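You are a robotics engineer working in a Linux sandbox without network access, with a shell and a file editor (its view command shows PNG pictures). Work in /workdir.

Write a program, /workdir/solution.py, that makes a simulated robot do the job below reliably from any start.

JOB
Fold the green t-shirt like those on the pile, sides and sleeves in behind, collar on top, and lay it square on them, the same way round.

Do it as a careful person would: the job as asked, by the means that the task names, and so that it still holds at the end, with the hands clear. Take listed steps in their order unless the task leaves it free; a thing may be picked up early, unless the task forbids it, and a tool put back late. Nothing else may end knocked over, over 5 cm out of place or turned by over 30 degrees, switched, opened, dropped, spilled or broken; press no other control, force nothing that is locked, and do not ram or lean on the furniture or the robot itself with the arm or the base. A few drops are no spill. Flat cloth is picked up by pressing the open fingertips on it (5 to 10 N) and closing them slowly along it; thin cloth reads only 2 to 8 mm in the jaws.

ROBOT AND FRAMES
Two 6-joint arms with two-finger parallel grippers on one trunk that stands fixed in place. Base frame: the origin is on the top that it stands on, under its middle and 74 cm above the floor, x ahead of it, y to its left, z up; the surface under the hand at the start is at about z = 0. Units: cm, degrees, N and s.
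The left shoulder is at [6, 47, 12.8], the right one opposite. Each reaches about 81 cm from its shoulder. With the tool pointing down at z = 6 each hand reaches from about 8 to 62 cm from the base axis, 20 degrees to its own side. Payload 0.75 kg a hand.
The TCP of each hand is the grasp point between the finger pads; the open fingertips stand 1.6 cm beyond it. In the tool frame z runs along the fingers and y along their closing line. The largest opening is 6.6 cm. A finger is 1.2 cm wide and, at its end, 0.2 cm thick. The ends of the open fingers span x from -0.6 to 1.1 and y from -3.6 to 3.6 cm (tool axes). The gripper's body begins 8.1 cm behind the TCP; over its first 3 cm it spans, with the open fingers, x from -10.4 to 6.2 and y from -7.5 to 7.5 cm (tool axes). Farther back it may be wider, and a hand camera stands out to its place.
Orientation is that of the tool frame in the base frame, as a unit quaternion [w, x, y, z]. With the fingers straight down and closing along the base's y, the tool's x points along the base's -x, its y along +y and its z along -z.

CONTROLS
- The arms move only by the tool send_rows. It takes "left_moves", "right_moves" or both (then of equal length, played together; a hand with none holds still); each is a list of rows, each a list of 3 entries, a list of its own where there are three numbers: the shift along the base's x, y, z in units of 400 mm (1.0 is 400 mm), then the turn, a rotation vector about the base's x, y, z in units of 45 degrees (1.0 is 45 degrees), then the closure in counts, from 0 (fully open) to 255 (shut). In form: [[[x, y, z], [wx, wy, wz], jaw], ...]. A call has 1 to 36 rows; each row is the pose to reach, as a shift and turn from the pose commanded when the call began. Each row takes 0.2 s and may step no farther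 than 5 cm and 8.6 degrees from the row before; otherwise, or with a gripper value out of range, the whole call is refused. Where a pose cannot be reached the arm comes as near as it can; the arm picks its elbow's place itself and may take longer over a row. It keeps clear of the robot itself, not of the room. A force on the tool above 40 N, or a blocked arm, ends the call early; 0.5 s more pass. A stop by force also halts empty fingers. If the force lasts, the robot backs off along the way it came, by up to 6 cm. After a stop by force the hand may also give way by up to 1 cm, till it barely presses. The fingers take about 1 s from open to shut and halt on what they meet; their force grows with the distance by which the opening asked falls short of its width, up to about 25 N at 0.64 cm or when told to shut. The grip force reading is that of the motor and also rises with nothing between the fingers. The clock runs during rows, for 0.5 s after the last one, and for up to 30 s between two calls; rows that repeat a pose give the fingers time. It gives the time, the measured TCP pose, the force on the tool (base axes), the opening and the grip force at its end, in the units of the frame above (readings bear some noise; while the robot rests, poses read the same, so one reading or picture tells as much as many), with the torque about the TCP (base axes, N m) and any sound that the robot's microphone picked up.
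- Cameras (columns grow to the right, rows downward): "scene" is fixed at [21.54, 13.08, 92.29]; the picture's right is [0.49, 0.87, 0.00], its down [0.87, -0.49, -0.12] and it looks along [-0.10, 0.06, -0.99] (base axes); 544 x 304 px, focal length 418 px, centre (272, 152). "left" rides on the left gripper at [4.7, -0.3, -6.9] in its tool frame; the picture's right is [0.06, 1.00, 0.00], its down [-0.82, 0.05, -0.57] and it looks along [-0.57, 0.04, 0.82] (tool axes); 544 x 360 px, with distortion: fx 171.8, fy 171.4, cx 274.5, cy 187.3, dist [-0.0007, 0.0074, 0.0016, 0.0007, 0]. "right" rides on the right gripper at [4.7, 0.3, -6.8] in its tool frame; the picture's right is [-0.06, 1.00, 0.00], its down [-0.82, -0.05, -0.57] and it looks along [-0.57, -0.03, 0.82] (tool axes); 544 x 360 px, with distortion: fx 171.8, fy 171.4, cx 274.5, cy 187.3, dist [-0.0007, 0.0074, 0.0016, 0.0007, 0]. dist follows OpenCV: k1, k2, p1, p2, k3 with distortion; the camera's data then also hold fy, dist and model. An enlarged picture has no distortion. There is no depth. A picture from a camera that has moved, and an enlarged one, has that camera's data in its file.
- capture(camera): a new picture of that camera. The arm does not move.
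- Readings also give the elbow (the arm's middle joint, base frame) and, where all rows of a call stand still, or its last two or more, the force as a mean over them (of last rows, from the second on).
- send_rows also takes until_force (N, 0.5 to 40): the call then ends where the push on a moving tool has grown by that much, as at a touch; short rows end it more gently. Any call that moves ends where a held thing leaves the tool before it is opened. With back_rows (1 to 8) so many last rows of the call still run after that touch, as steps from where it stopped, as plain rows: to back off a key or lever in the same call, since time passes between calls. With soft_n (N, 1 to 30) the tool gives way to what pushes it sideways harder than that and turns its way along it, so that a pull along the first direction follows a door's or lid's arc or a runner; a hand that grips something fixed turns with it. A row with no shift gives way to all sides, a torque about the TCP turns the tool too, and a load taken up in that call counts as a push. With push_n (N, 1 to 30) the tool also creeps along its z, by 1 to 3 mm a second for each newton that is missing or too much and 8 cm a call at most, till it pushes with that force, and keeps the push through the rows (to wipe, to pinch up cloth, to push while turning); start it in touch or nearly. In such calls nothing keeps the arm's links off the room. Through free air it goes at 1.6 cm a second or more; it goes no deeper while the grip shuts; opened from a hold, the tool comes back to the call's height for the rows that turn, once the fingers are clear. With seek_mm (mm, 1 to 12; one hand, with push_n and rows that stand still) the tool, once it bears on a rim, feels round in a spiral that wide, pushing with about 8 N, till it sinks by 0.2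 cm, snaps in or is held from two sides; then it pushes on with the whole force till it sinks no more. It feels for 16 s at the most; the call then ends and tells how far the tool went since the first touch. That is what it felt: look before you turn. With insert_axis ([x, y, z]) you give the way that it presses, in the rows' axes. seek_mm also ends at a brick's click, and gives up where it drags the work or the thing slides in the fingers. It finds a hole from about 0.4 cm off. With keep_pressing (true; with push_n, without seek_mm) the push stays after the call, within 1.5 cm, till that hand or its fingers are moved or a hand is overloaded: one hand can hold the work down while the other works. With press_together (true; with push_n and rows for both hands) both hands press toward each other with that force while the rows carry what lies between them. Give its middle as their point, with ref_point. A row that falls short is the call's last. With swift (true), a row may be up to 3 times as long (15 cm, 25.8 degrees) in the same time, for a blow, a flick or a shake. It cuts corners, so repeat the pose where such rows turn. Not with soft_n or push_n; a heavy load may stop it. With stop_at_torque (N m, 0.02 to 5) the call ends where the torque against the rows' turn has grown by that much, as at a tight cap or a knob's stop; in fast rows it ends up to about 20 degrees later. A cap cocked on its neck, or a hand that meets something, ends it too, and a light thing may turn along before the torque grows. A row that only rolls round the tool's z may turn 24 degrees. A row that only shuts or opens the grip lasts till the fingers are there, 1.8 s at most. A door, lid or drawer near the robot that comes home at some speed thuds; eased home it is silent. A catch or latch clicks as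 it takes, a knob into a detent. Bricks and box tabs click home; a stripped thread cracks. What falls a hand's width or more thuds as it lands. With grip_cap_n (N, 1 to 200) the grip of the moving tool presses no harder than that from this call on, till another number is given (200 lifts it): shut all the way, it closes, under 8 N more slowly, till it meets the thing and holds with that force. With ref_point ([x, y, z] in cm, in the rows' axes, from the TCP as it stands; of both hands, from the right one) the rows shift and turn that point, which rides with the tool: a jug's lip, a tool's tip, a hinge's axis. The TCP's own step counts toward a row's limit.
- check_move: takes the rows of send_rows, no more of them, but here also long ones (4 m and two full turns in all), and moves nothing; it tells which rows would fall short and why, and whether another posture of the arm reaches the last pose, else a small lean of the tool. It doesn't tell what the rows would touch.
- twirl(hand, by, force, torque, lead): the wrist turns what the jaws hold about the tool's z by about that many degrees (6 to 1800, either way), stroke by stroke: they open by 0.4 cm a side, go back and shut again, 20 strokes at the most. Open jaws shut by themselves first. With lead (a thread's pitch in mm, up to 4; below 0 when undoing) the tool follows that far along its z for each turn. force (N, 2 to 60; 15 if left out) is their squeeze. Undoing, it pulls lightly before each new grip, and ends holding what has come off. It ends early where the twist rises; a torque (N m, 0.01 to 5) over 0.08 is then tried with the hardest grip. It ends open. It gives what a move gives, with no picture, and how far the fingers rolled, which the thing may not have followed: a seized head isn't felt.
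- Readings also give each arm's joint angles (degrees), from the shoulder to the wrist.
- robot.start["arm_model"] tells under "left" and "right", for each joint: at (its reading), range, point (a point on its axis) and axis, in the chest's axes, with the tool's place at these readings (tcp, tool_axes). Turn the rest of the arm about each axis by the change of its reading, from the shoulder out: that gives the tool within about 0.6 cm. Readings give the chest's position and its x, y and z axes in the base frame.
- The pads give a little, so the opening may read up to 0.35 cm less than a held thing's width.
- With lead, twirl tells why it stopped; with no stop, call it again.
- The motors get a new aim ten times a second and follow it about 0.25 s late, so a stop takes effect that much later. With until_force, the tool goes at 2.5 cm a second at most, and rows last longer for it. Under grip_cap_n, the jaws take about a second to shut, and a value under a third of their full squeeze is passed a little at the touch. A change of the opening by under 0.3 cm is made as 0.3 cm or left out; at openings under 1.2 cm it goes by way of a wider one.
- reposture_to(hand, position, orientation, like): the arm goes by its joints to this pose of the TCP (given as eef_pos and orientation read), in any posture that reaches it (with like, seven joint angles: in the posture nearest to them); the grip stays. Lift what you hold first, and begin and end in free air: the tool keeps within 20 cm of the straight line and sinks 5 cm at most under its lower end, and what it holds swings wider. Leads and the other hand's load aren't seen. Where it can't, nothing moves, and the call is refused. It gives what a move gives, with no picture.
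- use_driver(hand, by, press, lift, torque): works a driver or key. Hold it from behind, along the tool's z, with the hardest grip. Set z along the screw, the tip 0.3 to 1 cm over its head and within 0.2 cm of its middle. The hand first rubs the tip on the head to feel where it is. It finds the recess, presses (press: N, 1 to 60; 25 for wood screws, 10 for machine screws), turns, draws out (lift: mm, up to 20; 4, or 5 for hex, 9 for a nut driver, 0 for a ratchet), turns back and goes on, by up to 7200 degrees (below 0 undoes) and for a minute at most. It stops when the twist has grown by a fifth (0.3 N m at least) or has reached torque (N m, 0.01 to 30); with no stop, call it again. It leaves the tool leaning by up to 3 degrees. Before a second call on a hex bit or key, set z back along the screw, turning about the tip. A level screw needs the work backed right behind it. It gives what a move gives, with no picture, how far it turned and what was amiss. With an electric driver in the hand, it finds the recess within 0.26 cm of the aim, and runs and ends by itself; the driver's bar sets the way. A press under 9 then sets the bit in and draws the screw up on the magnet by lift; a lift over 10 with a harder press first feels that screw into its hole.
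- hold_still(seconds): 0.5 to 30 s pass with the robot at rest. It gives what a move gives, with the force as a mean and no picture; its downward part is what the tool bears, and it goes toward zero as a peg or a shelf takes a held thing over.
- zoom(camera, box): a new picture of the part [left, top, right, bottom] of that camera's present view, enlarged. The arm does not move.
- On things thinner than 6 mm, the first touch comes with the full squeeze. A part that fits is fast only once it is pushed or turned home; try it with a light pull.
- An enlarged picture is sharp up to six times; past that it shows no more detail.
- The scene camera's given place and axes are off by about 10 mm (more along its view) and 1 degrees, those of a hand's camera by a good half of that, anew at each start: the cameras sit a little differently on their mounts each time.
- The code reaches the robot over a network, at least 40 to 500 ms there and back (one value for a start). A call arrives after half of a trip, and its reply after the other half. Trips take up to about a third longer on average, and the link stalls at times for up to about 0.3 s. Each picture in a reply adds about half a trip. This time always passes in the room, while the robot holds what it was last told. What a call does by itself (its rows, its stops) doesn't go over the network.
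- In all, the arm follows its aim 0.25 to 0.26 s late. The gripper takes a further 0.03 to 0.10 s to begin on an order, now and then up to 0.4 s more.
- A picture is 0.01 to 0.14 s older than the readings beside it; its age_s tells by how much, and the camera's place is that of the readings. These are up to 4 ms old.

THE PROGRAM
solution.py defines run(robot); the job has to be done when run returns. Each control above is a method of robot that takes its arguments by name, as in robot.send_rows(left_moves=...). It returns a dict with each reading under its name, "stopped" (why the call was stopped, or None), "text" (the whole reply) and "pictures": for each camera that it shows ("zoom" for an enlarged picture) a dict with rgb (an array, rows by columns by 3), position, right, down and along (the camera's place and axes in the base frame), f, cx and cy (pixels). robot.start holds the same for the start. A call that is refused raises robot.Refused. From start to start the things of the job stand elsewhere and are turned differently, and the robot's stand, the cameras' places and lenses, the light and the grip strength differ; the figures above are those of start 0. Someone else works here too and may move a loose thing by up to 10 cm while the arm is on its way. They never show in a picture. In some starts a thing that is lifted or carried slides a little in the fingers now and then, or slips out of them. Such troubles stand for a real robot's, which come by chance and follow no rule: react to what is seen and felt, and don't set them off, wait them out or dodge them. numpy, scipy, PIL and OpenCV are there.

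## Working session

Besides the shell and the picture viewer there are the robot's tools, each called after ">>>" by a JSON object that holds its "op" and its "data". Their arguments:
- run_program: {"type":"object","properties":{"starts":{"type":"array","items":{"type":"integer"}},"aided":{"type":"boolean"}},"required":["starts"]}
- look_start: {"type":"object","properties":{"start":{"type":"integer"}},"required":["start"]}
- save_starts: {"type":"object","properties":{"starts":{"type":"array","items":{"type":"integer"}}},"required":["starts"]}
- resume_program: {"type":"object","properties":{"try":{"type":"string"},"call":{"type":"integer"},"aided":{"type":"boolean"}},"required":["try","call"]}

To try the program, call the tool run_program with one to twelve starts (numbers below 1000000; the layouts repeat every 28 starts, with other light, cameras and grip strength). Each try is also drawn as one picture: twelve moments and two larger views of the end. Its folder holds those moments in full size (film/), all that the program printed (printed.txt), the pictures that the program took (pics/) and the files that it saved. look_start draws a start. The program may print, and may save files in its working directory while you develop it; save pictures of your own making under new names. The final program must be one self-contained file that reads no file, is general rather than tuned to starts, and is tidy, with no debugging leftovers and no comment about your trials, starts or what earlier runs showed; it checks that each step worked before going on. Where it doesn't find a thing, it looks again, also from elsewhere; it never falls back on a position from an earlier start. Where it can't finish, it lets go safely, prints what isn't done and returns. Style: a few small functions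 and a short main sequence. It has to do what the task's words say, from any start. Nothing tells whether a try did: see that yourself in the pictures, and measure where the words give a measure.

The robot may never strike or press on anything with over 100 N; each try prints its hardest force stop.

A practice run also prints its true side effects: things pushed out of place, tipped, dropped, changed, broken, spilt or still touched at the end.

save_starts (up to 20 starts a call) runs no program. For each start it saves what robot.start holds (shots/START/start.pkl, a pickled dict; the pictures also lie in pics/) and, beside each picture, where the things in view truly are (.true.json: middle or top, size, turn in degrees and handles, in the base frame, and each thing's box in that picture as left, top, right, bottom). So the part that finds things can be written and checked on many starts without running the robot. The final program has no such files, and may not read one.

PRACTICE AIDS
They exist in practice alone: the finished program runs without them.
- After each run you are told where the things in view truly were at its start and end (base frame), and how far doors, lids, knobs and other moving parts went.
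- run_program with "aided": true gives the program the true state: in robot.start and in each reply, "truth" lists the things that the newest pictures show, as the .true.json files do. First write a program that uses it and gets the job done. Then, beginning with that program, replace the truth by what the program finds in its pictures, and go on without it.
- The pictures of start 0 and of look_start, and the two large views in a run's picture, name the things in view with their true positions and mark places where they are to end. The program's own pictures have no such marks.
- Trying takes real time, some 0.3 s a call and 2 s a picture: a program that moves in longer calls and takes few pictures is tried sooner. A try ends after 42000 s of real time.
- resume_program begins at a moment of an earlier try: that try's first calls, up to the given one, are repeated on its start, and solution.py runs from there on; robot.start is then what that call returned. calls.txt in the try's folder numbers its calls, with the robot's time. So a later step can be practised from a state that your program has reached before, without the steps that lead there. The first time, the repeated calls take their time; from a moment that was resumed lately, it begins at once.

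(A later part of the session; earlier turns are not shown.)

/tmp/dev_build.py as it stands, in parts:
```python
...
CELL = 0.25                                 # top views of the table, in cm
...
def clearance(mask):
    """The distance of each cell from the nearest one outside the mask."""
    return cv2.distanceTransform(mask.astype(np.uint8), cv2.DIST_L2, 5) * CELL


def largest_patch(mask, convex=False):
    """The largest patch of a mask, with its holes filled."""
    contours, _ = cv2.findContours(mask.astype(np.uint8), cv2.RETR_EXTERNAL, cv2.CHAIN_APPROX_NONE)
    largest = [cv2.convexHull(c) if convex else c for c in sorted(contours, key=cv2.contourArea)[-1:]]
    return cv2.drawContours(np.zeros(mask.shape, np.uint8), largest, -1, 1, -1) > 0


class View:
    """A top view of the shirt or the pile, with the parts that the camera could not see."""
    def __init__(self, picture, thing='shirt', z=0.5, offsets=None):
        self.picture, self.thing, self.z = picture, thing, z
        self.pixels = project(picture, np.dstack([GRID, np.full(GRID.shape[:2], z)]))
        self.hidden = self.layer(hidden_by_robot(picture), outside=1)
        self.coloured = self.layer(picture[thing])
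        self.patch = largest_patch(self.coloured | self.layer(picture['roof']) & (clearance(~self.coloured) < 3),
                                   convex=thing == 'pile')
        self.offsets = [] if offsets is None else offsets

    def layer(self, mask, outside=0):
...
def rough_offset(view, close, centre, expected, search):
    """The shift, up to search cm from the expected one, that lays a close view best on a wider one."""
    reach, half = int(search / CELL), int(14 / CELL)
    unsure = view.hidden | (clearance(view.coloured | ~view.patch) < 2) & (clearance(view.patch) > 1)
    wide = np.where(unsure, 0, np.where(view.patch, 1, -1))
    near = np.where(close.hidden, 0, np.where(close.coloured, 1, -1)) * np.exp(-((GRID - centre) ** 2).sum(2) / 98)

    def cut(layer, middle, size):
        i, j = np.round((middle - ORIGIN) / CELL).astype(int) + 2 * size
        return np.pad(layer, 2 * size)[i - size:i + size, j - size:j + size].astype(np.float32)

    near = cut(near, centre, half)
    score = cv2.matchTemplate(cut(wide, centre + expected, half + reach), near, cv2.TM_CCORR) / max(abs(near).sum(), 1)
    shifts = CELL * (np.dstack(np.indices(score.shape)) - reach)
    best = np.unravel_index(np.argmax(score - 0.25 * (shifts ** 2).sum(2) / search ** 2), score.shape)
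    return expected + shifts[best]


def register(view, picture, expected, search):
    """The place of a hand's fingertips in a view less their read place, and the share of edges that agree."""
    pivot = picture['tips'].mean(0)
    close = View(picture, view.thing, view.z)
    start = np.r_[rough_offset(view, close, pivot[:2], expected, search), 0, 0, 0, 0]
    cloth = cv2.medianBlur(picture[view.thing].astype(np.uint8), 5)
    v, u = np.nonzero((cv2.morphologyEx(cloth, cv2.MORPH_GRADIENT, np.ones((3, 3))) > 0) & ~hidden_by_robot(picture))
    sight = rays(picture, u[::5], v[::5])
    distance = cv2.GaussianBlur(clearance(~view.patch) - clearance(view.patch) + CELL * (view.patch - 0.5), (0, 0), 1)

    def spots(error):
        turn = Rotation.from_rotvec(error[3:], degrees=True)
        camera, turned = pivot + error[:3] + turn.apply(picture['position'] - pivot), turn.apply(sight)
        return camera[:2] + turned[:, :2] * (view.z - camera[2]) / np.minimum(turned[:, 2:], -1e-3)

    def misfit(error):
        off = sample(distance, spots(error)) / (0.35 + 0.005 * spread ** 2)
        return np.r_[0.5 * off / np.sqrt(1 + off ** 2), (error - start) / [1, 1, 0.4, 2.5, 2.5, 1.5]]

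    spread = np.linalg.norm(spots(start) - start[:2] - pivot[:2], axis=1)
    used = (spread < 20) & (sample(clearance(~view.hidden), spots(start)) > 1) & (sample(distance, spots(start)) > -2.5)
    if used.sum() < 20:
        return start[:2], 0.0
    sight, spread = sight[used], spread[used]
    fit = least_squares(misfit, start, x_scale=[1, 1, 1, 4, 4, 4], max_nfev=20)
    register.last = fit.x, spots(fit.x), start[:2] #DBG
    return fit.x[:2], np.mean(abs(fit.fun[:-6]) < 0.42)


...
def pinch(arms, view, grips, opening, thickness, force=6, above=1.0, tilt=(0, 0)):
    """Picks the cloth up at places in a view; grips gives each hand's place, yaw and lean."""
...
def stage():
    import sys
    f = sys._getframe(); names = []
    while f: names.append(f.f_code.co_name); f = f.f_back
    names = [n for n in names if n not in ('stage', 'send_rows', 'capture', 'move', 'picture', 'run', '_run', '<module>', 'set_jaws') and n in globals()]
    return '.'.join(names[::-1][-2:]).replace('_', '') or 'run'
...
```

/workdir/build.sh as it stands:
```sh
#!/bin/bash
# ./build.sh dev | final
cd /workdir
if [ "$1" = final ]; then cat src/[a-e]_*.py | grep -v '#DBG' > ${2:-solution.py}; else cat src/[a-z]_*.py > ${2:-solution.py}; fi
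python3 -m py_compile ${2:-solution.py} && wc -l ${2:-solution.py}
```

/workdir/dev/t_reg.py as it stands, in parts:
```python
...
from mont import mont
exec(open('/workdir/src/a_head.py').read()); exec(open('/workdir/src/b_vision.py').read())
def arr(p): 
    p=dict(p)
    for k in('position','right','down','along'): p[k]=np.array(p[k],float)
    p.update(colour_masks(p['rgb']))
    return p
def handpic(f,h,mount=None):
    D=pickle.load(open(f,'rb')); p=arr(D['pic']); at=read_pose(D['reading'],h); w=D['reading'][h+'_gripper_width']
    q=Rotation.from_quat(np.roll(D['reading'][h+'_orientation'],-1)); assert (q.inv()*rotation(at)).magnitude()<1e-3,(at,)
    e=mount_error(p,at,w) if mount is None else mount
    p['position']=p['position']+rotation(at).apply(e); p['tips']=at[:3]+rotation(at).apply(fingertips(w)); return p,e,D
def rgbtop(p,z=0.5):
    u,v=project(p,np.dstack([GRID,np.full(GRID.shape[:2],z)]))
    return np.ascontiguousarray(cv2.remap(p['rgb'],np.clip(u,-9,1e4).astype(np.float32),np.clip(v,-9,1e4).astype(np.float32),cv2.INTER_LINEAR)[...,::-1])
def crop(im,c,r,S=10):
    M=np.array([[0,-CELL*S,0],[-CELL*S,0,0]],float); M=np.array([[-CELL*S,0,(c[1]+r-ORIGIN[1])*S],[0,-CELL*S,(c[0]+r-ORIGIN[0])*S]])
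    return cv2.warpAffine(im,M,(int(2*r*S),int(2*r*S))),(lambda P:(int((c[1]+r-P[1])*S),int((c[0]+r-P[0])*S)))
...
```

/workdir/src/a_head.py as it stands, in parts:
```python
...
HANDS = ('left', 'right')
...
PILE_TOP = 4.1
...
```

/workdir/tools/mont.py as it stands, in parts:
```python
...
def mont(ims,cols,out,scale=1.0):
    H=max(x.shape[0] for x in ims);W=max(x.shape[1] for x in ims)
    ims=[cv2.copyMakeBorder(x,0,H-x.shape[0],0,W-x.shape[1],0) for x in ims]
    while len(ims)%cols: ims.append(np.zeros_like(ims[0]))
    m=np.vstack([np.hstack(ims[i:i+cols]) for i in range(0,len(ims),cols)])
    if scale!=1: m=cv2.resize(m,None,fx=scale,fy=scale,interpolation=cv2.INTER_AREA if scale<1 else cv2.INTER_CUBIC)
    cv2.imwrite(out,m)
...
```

View /workdir/view/a.png

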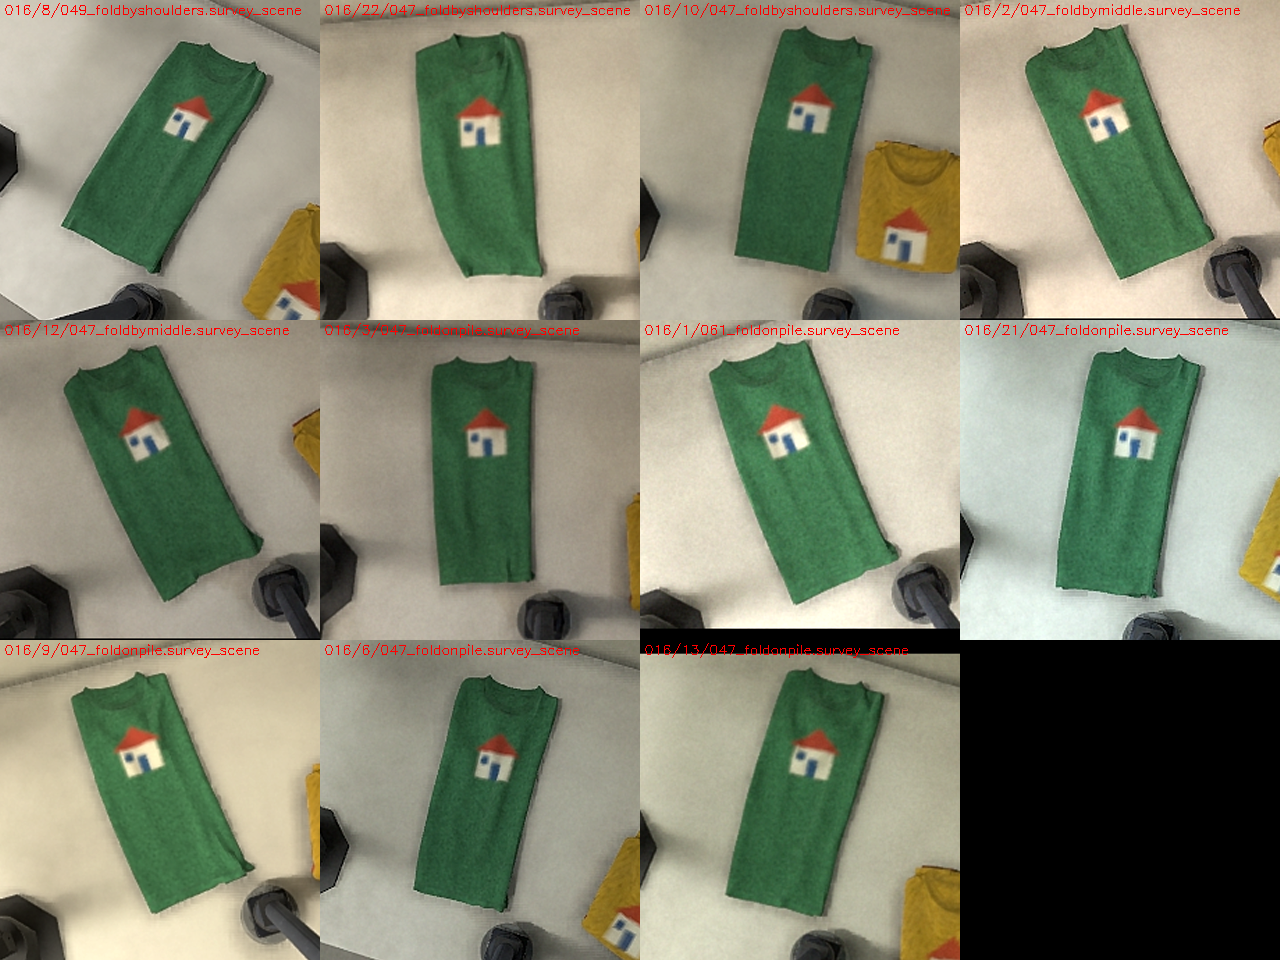

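View /workdir/runs/016_start0/film.png

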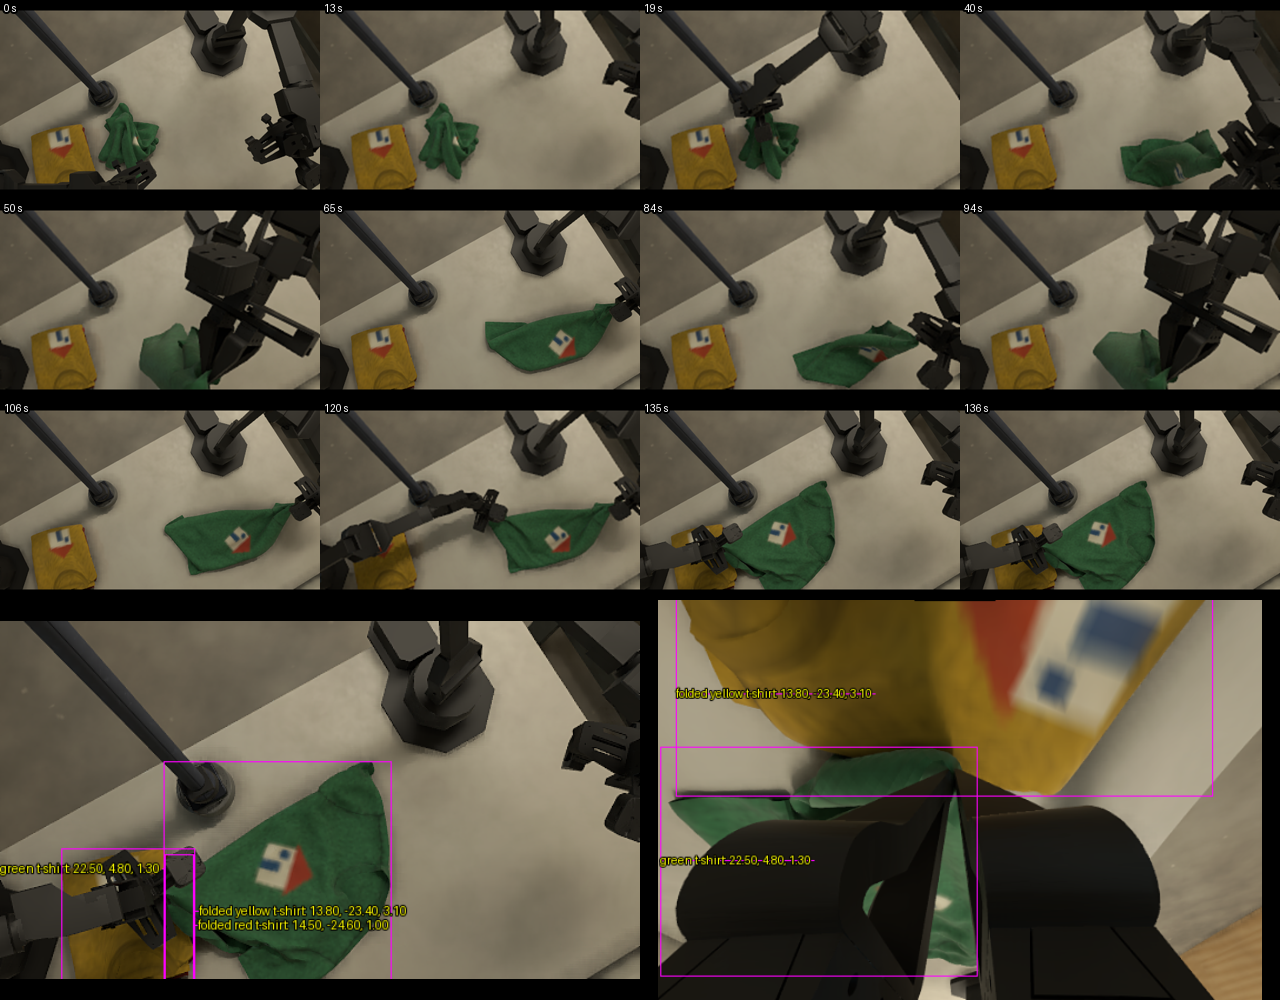

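```bash
cd /workdir; cp -r src src_016; python3 - <<'E'
p='src/b_vision.py'; s=open(p).read()
s=s.replace('''        self.offsets = [] if offsets is None else offsets
''','''        holes = (self.patch & ~self.coloured & (clearance(self.patch) > 1)).astype(np.uint8)
        self.plain = self.patch & ~largest_patch(cv2.morphologyEx(holes, cv2.MORPH_OPEN, np.ones((5, 5))))
        self.offsets = [] if offsets is None else offsets
''')
s=s.replace("distance = cv2.GaussianBlur(clearance(~view.patch) - clearance(view.patch) + CELL * (view.patch - 0.5), (0, 0), 1)","distance = cv2.GaussianBlur(clearance(~view.plain) - clearance(view.plain) + CELL * (view.plain - 0.5), (0, 0), 1)")
s=s.replace('''    unsure = view.hidden | (clearance(view.coloured | ~view.patch) < 2) & (clearance(view.patch) > 1)
    wide = np.where(unsure, 0, np.where(view.patch, 1, -1))
''','''    wide = np.where(view.hidden, 0, np.where(view.plain, 1, -1))
''')
open(p,'w').write(s)
E
./build.sh dev /tmp/dev_build.py; ls dev; grep -E '^(REG|GRASP)' runs/016_start2/log.txt | cut -c1-220; cat dev/t_reg.py 2>/dev/null | head -50
```

```text
960 /tmp/dev_build.py
__pycache__
dry.py
fitbase.py
fitbase2.py
fitbase3.py
lib.py
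mock.py
mock8.py
mock9.py
solution009.py
t_find.py
t_hem.py
t_reg.py
t_strip.py
vis.py
REG left 7 [-1.5 -0.3] 1.0
REG left 3 [-1.4 -0.2] 1.0
GRASP {'left': ([3.9, 16.8, 0.0, 2.9, 0.0, 0.0], [-0.0, -0.2, 0.1], 0.44)}
REG right 7 [-2.3 -1.8] 0.97
REG right 3 [-2.7 -1.3] 0.97
GRASP {'right': ([32.3, 17.4, 0.8, 30.2, 38.0, 22.1], [-0.2, 0.5, 0.4], 0.35)}
REG left 7 [-1.6 -0.9] 1.0
REG left 3 [-1.4 -0.8] 1.0
GRASP {'left': ([41.4, 11.7, 0.0, -155.2, 0.0, 0.0], [0.1, -0.1, 0.1], 0.4)}
REG left 7 [-1.9 -1. ] 1.0
REG right 7 [-2.  -2.6] 1.0
REG left 3 [-2.  -0.9] 1.0
REG right 3 [-2.3 -2.3] 1.0
GRASP {'left': ([27.3, 22.8, 0.4, -79.5, 4.4, -23.6], [0.1, -0.2, 0.1], 0.62), 'right': ([30.0, 11.4, 0.6, 100.5, -5.8, 31.5], [-0.1, 0.4, 0.9], 0.59)}
REG left 7 [-0.9 -0.8] 0.97
REG right 7 [-1.9 -1.8] 0.98
REG left 3 [-1.4 -1.4] 0.87
REG right 3 [-2.2 -1.6] 0.99
REG left 7 [-0.7 -0.7] 1.0
REG right 7 [-0.4 -2.4] 1.0
REG left 3 [-0.7 -0.5] 1.0
REG right 3 [-0.3 -2.2] 1.0
GRASP {'left': ([25.7, 24.8, 0.4, -78.8, -3.2, -25.1], [0.1, -0.2, -0.1], 0.22), 'right': ([29.2, 9.8, 0.4, 101.2, -12.5, 22.0], [0.1, 0.2, 0.8], 0.44)}
import sys,pickle,glob,time; sys.path.insert(0,'/workdir/tools')
from mont import mont
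exec(open('/workdir/src/a_head.py').read()); exec(open('/workdir/src/b_vision.py').read())
def arr(p): 
    p=dict(p)
    for k in('position','right','down','along'): p[k]=np.array(p[k],float)
    p.update(colour_masks(p['rgb']))
    return p
def handpic(f,h,mount=None):
    D=pickle.load(open(f,'rb')); p=arr(D['pic']); at=read_pose(D['reading'],h); w=D['reading'][h+'_gripper_width']
    q=Rotation.from_quat(np.roll(D['reading'][h+'_orientation'],-1)); assert (q.inv()*rotation(at)).magnitude()<1e-3,(at,)
    e=mount_error(p,at,w) if mount is None else mount
    p['position']=p['position']+rotation(at).apply(e); p['tips']=at[:3]+rotation(at).apply(fingertips(w)); return p,e,D
def rgbtop(p,z=0.5):
    u,v=project(p,np.dstack([GRID,np.full(GRID.shape[:2],z)]))
    return np.ascontiguousarray(cv2.remap(p['rgb'],np.clip(u,-9,1e4).astype(np.float32),np.clip(v,-9,1e4).astype(np.float32),cv2.INTER_LINEAR)[...,::-1])
def crop(im,c,r,S=10):
    M=np.array([[0,-CELL*S,0],[-CELL*S,0,0]],float); M=np.array([[-CELL*S,0,(c[1]+r-ORIGIN[1])*S],[0,-CELL*S,(c[0]+r-ORIGIN[0])*S]])
    return cv2.warpAffine(im,M,(int(2*r*S),int(2*r*S))),(lambda P:(int((c[1]+r-P[1])*S),int((c[0]+r-P[0])*S)))
if __name__=='__main__':
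  ims=[]
  for d in sorted(glob.glob('/workdir/runs/009_start*'),key=lambda d:int(d.split('start')[1])):
    sid=d.split('start')[1]; G=lambda n:sorted(glob.glob(f'{d}/*_{n}.pkl'))[0]; mount={}; offs=[]
    for nm,h,sc in(('heap','left',None),('hem','right','line'),('shoulder','left','diag'),('cross','left','strip'),('cross','right','strip')):
        sp=arr(pickle.load(open(f'/workdir/shots/{sid}/start.pkl','rb'))['pictures']['scene'] if sc is None else pickle.load(open(G(sc+'_scene'),'rb'))['pic'])
        try: p,mount[h],D=handpic(G(f'{nm}_hover_{h}'),h,mount.get(h))
        except Exception as e: print(sid,nm,repr(e)); continue
        t=time.time(); V=View(sp,z=1.5 if sc is None else 0.5); register.last=None; V.offsets=offs; s,qual=register(V,p,V.expected_offset(h,p['tips'].mean(0)[:2]),4 if offs else 8); offs.append((h,p['tips'].mean(0)[:2],s)); t=time.time()-t
        c=p['tips'].mean(0); im,px=crop(rgbtop(sp),c,17,10)
        if register.last:
            x,pts,sh=register.last
            for P in pts: cv2.circle(im,px(P),1,(0,0,255),-1)
            for T in p['tips']: cv2.circle(im,px(T[:2]+s),3,(255,0,0),-1)
            print(sid,nm,h[0],'rough',sh,'fit',x.round(1),'q',round(qual,2),'t',round(t,2))
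        cv2.putText(im,f'{sid} {nm} {s.round(1)} {qual:.2f}',(5,20),0,.55,(0,0,255),2)
        if sid in sys.argv[1].split(','): ims.append(im)
  mont(ims,5,'/workdir/view/a.png')
```

```bash
cd /workdir; cat > dev/t_reg2.py <<'E'
"""re-run the registration of the last pinch of recorded runs: t_reg2.py viewglob dirs..."""
import sys,re; sys.path.insert(0,'/workdir/dev')
from t_reg import *
ims=[]
for d in sys.argv[2:]:
    vf=sorted(glob.glob(f'{d}/*_{sys.argv[1]}_scene.pkl'))[0]; n0=int(vf.split('/')[-1][:3]); V=View(arr(pickle.load(open(vf,'rb'))['pic']),z=1)
    log=open(d+'/log.txt').read(); out=d[-7:]
    for h in HANDS:
        _,m,_=handpic(glob.glob(f'{d}/*_run_{h}.pkl')[0],h)
        for f in [f for f in sorted(glob.glob(f'{d}/*_pinch.lineup_{h}.pkl')) if int(f.split('/')[-1][:3])>n0][:2]:
            n=int(f.split('/')[-1][:3]); old=np.array(re.search(rf'#{n} cap.*\nREG \w+ \d \[(.*?)\]',log)[1].split(),float)
            p,_,D=handpic(f,h,m); s,q=register(V,p,old,5); out+=f' | {h[0]} {(s-old).round(1)} {q:.2f}'
        c=p['tips'].mean(0); im,px=crop(rgbtop(V.picture,1),c,17,9)
        for P in register.last[1]: cv2.circle(im,px(P),1,(0,0,255),-1)
        for T in p['tips']: cv2.circle(im,px(T[:2]+s),3,(255,0,0),-1)
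        ims.append(im)
    print(out)
mont(ims[:10],5,'/workdir/view/a.png')
E
python3 dev/t_reg2.py layonpile.survey runs/015_start{1,22,25,10,14,27,5,23,7,9,4}
```

```text
_start1 | l [1.4 0.9] 1.00 | l [2.3 0.4] 1.00 | r [1.5 1.7] 0.99 | r [1.7 2.2] 0.99
start22 | l [2.  0.2] 0.97 | l [2.6 0.5] 0.90 | r [1.8 1.4] 1.00 | r [1.7 1.3] 0.98Traceback (most recent call last):
  File "/workdir/dev/t_reg2.py", line 9, in <module>
    _,m,_=handpic(glob.glob(f'{d}/*_run_{h}.pkl')[0],h)
          ~~~~~~~^^^^^^^^^^^^^^^^^^^^^^^^^^^^^^^^^^^^^^
  File "/workdir/dev/t_reg.py", line 13, in handpic
    p['position']=p['position']+rotation(at).apply(e); p['tips']=at[:3]+rotation(at).apply(fingertips(w)); return p,e,D
                                ~~~~~~~~~~~~~~~~~~^^^
  File "scipy/spatial/transform/_rotation.pyx", line 2579, in scipy.spatial.transform._rotation.Rotation.apply
IndexError: tuple index out of range
```

View /workdir/view/a.png

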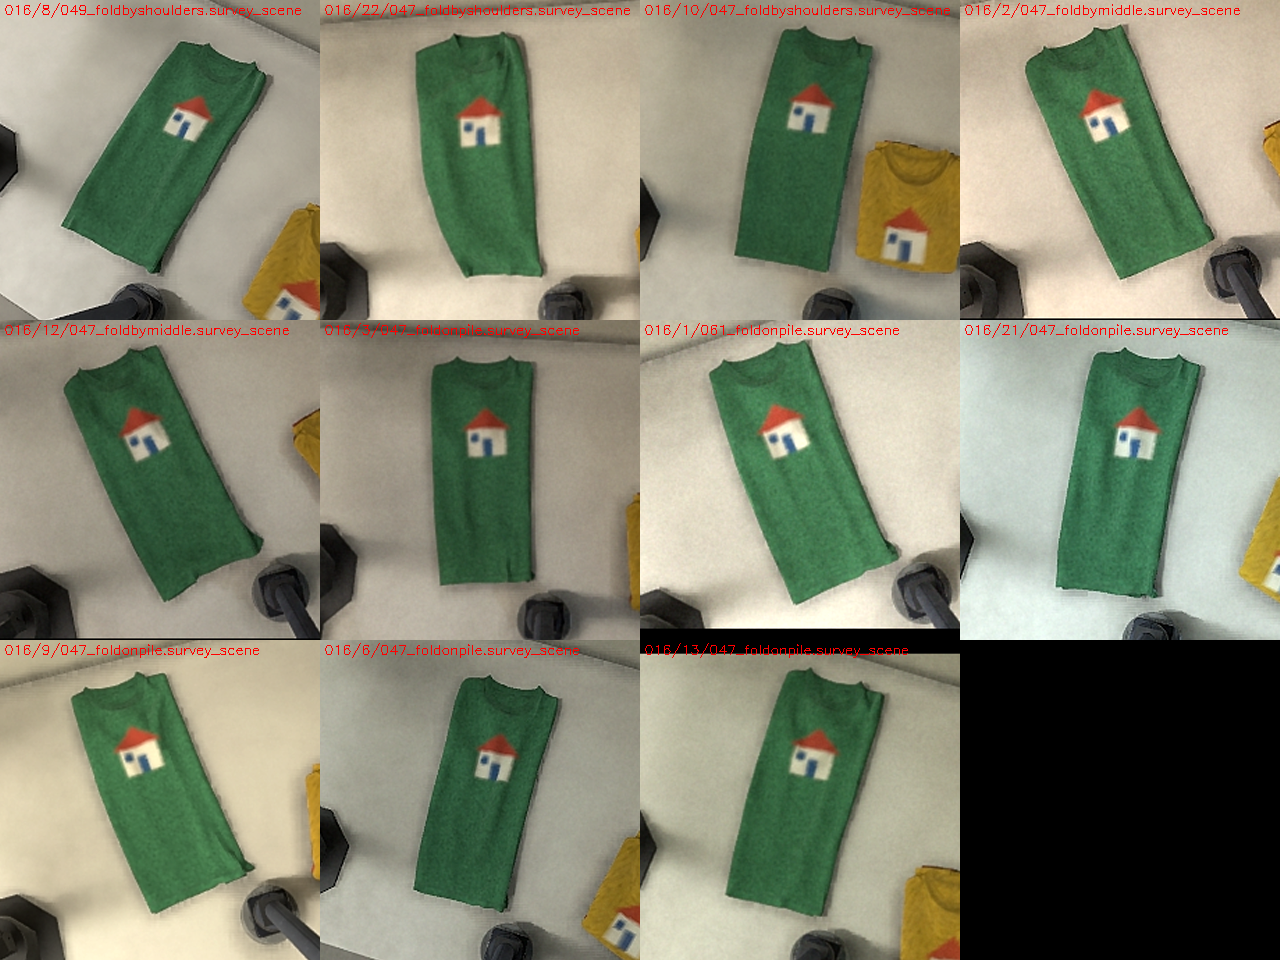

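```bash
cd /workdir; python3 - <<'E'
p='dev/t_reg2.py'; s=open(p).read()
s=s.replace("""        _,m,_=handpic(glob.glob(f'{d}/*_run_{h}.pkl')[0],h)
""","""        for f in sorted(glob.glob(f'{d}/*_{h}.pkl')):
            try: _,m,_=handpic(f,h); break
            except Exception: out+=' nomount'
""").replace("out+=f' | {h[0]} {(s-old).round(1)} {q:.2f}'","out+=f' | {h[0]} {old} {(s-old).round(1)} {q:.2f}'")
open(p,'w').write(s)
E
python3 dev/t_reg2.py layonpile.survey runs/015_start{1,22,25,10,14,27,5,23,7,9,4}; grep -E '^REG' runs/015_start1/log.txt | paste - - - -
```

```text
_start1 | l [-2.9 -1.6] [1.4 0.9] 1.00 | l [-3.4 -1.3] [2.3 0.4] 1.00 | r [-3.1 -2.6] [1.5 1.7] 0.99 | r [-3.3 -3.3] [1.7 2.2] 0.99
start22 | l [-2.7 -0.1] [2.  0.2] 0.97 | l [-2.5 -0. ] [2.6 0.5] 0.90 | r [-2.8 -1. ] [1.8 1.4] 1.00 | r [-2.5 -0.8] [1.7 1.3] 0.98
start25 | l [-2.5  0.6] [2.  0.4] 0.99 | l [-2.6  0.2] [2.3 0. ] 1.00 nomount | r [-1.9  0.9] [1.6 0.4] 1.00 | r [-2.2  1. ] [1.6 0.4] 0.98
start10 | l [-2.   0.8] [1.8 0.4] 0.98 | l [-1.8  0.8] [1.7 0.5] 1.00 | r [-3.4  0.2] [1.8 0.6] 1.00 | r [-3.6  0.1] [1.9 0.5] 1.00
start14 | l [-3.1 -1.4] [1.9 0.3] 1.00 | l [-3.5 -1.8] [2.1 0.4] 1.00 | r [-2.8 -1.5] [2.  0.5] 0.92 | r [-2.5 -0.9] [2.  0.5] 0.87
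start27 | l [-3.4  0.4] [1.8 0.4] 1.00 | l [-3.5  0.5] [1.9 0.4] 1.00 | r [-3.3 -0.5] [2.1 0.4] 1.00 | r [-3.2 -0.3] [2.1 0.5] 1.00
_start5 | l [-0.  -0.2] [1.6 0.1] 1.00 | l [ 0.1 -0.4] [1.6 0.1] 1.00 | r [ 0.4 -2.1] [1.7 1. ] 1.00 | r [ 0.2 -3.1] [1.7 1.9] 1.00
start23 | l [-0.7 -0.9] [1.7 0.3] 1.00 | l [-0.9 -1. ] [1.9 0.4] 1.00 | r [-0.7 -2.6] [2.  0.5] 0.99 | r [-0.6 -2.2] [2.  0.3] 1.00
_start7 | l [-1.5  1.2] [2.  0.9] 1.00 | l [-1.3  1. ] [2.2 0.5] 0.96 | r [-1.2  1.1] [1.8 0.3] 1.00 | r [-1.7  0.9] [2.1 0.4] 1.00
_start9 | l [-0.6 -3. ] [1.9 0.8] 1.00 | l [-0.6 -2.8] [2.1 0.5] 0.99 | r [-0.2 -4.3] [1.7 1.6] 1.00 | r [-0.5 -3.4] [2.1 0.6] 0.99
_start4 | l [-3.4 -1.6] [2.  0.3] 1.00 | l [-3.9 -1.2] [2.1 0.3] 1.00 | r [-4.5 -0.9] [1.9 0.6] 0.94 | r [-4.7 -1.2] [1.5 0.3] 0.98
REG left 7 [0.6 1.7] 0.97	REG left 3 [1. 2.] 0.98	REG right 7 [-3.1  0.3] 0.99	REG right 3 [-3.1  0.3] 1.0
REG left 7 [-2.3 -1. ] 1.0	REG left 3 [-2.5 -0.8] 1.0	REG left 7 [-3.  -2.1] 0.65	REG right 7 [-0.6 -0.2] 0.84
REG left 3 [-3.3 -3.1] 0.89	REG right 3 [-0.7 -0.2] 0.8	REG left 7 [-2.9 -1.6] 1.0	REG right 7 [-3.1 -2.6] 0.95
REG left 3 [-3.4 -1.3] 1.0	REG right 3 [-3.3 -3.3] 1.0		
```

View /workdir/view/a.png

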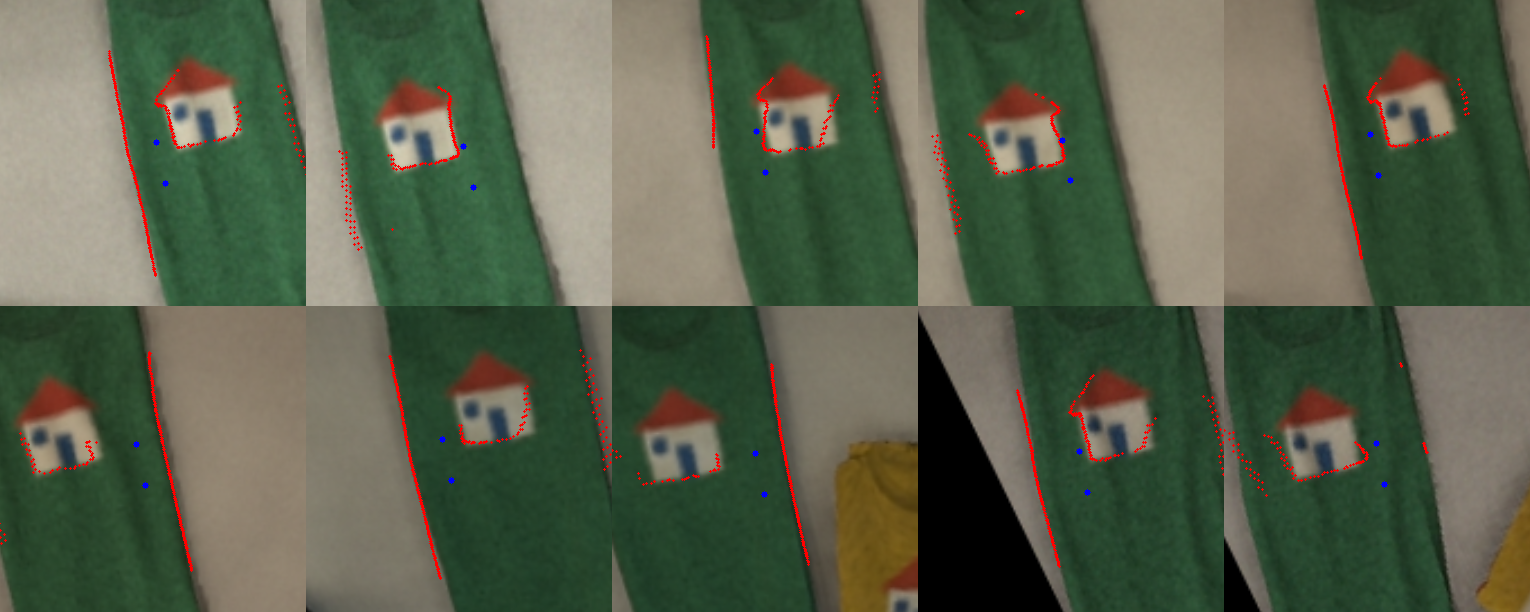

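```bash
cd /workdir; cat > dev/t_reg3.py <<'E'
"""re-run the registrations of one stage: t_reg3.py stage(sleeve|hem|shoulder|pile) dirs..."""
import sys,re; sys.path.insert(0,'/workdir/dev')
from t_reg import *
st=sys.argv[1]; ims=[]; num=lambda f:int(f.split('/')[-1][:3])
for d in sys.argv[2:]:
    log=open(d+'/log.txt').read(); out=d[-7:]; M={}
    for h in HANDS:
        for f in sorted(glob.glob(f'{d}/*_{h}.pkl')):
            try: _,M[h],_=handpic(f,h); break
            except Exception: pass
    if st=='pile':
        L=sorted(glob.glob(f'{d}/*pile.lineup_*.pkl'))[:4]
        if not L: continue
        vf=[f for f in sorted(glob.glob(f'{d}/*survey_*.pkl')) if num(f)<num(L[0])][-1]; thing,z='pile',PILE_TOP-0.6
    else:
        vf=sorted(glob.glob(f'{d}/*take{st}.survey_*.pkl'))[-1]; thing,z='shirt',1.5 if st=='sleeve' else 0.5
        L=[f for f in sorted(glob.glob(f'{d}/*pinch.lineup_*.pkl')) if num(f)>num(vf)][:2]
    cam=vf.split('_')[-1][:-4]
    V=View(arr(pickle.load(open(vf,'rb'))['pic']) if cam=='scene' else handpic(vf,cam,M[cam])[0],thing,z); out+=' '+cam[0]
    for f in L:
        h=f.split('_')[-1][:-4]; m=re.search(rf'#{num(f)} cap.*\nREG \w+ (\d) \[(.*?)\] (\S+)',log); old=np.array(m[2].split(),float)
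        p,_,D=handpic(f,h,M[h]); s,q=register(V,p,old,5); out+=f' | {h[0]} {(s-old).round(1)} {m[3]}>{q:.2f}'
        if m[1]=='3':
            c=p['tips'].mean(0); im,px=crop(rgbtop(V.picture,z),c,17,8)
            for P in register.last[1]: cv2.circle(im,px(P),1,(0,0,255),-1)
            for T in p['tips']: cv2.circle(im,px(T[:2]+s),3,(255,0,0),-1)
            cv2.putText(im,d[-7:]+h[0],(5,20),0,.55,(0,0,255),2); ims.append(im)
    print(out)
mont(ims[:18],6,'/workdir/view/a.png')
E
for st in sleeve hem shoulder; do echo $st; python3 dev/t_reg3.py $st runs/015_start{1,22,25,10,14,27,5,23,7,9,4}; done; echo pile; python3 dev/t_reg3.py pile runs/015_start{1,22,25,10,14,27,5,23,7,9,4}
```

```text
sleeve
_start1 l | l [0.1 0. ] 0.97>0.98 | l [-0. -0.] 0.98>0.98
start22 s | l [-0. -0.] 1.0>1.00 | l [ 0. -0.] 0.99>0.99
start25 s | l [-0.  0.] 0.98>0.98 | l [-0.  0.] 0.99>0.99
start10 s | l [-0. -0.] 1.0>1.00 | l [0.1 0. ] 1.0>1.00
start14 l | l [ 0.1 -0. ] 1.0>1.00 | l [-0. -0.] 1.0>1.00
start27 s | l [-0.  -0.1] 1.0>1.00 | l [ 0. -0.] 1.0>1.00
_start5 s | l [0.1 0. ] 1.0>1.00 | l [ 0. -0.] 1.0>1.00
start23 s | l [-0. -0.] 1.0>1.00 | l [-0.  0.] 1.0>1.00
_start7 s | l [0. 0.] 0.96>0.96 | l [-0. -0.] 0.93>0.93
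_start9 s | l [ 0. -0.] 1.0>1.00 | l [0. 0.] 1.0>1.00
_start4 s | l [-0. -0.] 1.0>1.00 | l [0. 0.] 1.0>1.00
hem
_start1 s | r [0. 0.] 0.99>0.99 | r [ 0. -0.] 1.0>1.00
start22 s | r [-0. -0.] 0.93>0.93 | r [-0.  0.] 1.0>1.00
start25 s | r [-0. -0.] 0.99>0.99 | r [0. 0.] 0.99>0.99
start10 s | r [-0.  0.] 1.0>1.00 | r [0. 0.] 1.0>1.00
start14 s | r [ 0.  -0.1] 1.0>1.00 | r [-0. -0.] 0.98>0.98
start27 s | r [-0.  -0.1] 0.89>0.89 | r [0. 0.] 0.95>0.95
_start5 s | r [ 0. -0.] 0.99>0.99 | r [ 0. -0.] 0.99>0.99
start23 s | r [0. 0.] 0.96>0.96 | r [-0.  0.] 1.0>1.00
_start7 s | r [-0. -0.] 1.0>1.00 | r [0. 0.] 1.0>1.00
_start9 s | r [ 0. -0.] 1.0>1.00 | r [-0.1  0. ] 1.0>1.00
_start4 s | r [-0.   0.1] 0.96>0.96 | r [-0. -0.] 0.96>0.95
shoulder
_start1 s | l [-0.  -0.1] 1.0>1.00 | l [-0.1  0. ] 1.0>1.00
start22 s | l [0.2 0.2] 1.0>1.00 | l [-0.   0.5] 1.0>1.00
start25 s | l [-0. -0.] 1.0>1.00 | l [0. 0.] 1.0>1.00
start10 s | l [ 0.1 -0.1] 1.0>1.00 | l [0. 0.] 1.0>1.00
start14 s | l [-0.1  0.1] 1.0>1.00 | l [-0.  -0.1] 1.0>1.00
start27 s | l [-0.  -0.1] 1.0>1.00 | l [-0.   0.1] 1.0>1.00
_start5 s | l [-0.  -0.1] 1.0>1.00 | l [-0. -0.] 1.0>1.00
start23 s | l [ 0.1 -0. ] 0.94>0.95 | l [-0.2  0.4] 0.86>0.89
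_start7 s | l [0.2 0. ] 1.0>1.00 | l [ 0.1 -0. ] 0.99>1.00
_start9 s | l [0.  0.2] 1.0>1.00 | l [-0.   0.2] 1.0>1.00
_start4 s | l [-0.  -0.2] 1.0>1.00 | l [-0.2  0.1] 1.0>1.00
pile
_start1 s | l [ 0.5 -1.2] 0.65>0.74 | r [ 0.6 -1.2] 0.84>0.97 | l [0.5 0. ] 0.89>0.93 | r [ 0.6 -1.1] 0.8>0.99
start22 s | l [-0.1 -1.7] 0.81>0.81 | r [ 0.1 -0.1] 0.85>1.00 | l [ 0.1 -0.5] 0.89>0.88 | r [0.3 0. ] 0.88>1.00
start25 s | l [-0.2 -0.2] 0.9>1.00 | r [-1.6  0.6] 0.55>1.00 | l [ 0.1 -0. ] 0.94>0.97 | r [-1.7  0.1] 0.45>1.00
start10 s | l [0.3 0.7] 0.89>0.96 | r [0.1 0. ] 0.89>1.00 | l [0.  0.1] 0.92>0.87 | r [ 0. -0.] 0.78>0.90
start14 s | l [-0.   0.1] 0.8>1.00 | r [0.1 0. ] 0.88>0.97 | l [ 0. -0.] 0.87>1.00 | r [0.3 0.1] 0.9>0.98
start27 s | l [0.1 0.3] 0.73>1.00 | r [0.  0.2] 0.86>0.97 | l [0.1 0. ] 0.89>1.00 | r [-0.   0.3] 0.88>0.96
_start5 s | l [0.  0.1] 0.82>1.00 | r [0.1 0.1] 0.89>0.99 | l [ 0.  -0.3] 0.94>1.00 | r [0.1 0.1] 0.87>1.00
start23 s | l [0.1 0.1] 0.92>0.95 | r [0.1 0.1] 0.88>0.97 | l [0.1 0.1] 0.9>0.95 | r [0.3 0. ] 0.85>0.90
_start7 s | l [-0.  -0.2] 0.65>0.98 | r [-0.1 -0.5] 0.89>1.00 | l [0.5 0.4] 0.73>0.99 | r [-0.1 -0.9] 0.86>1.00
_start9 s | l [0.3 0.2] 0.74>1.00 | r [ 0.1 -0. ] 0.94>1.00 | l [0.2 0. ] 0.87>0.92 | r [ 0.3 -0. ] 0.91>1.00
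_start4 s | l [-0.2 -0. ] 0.66>1.00 | r [-0.  -1.2] 0.72>1.00 | l [0.4 0.3] 0.76>1.00 | r [-0.1 -1.2] 0.62>0.88
```

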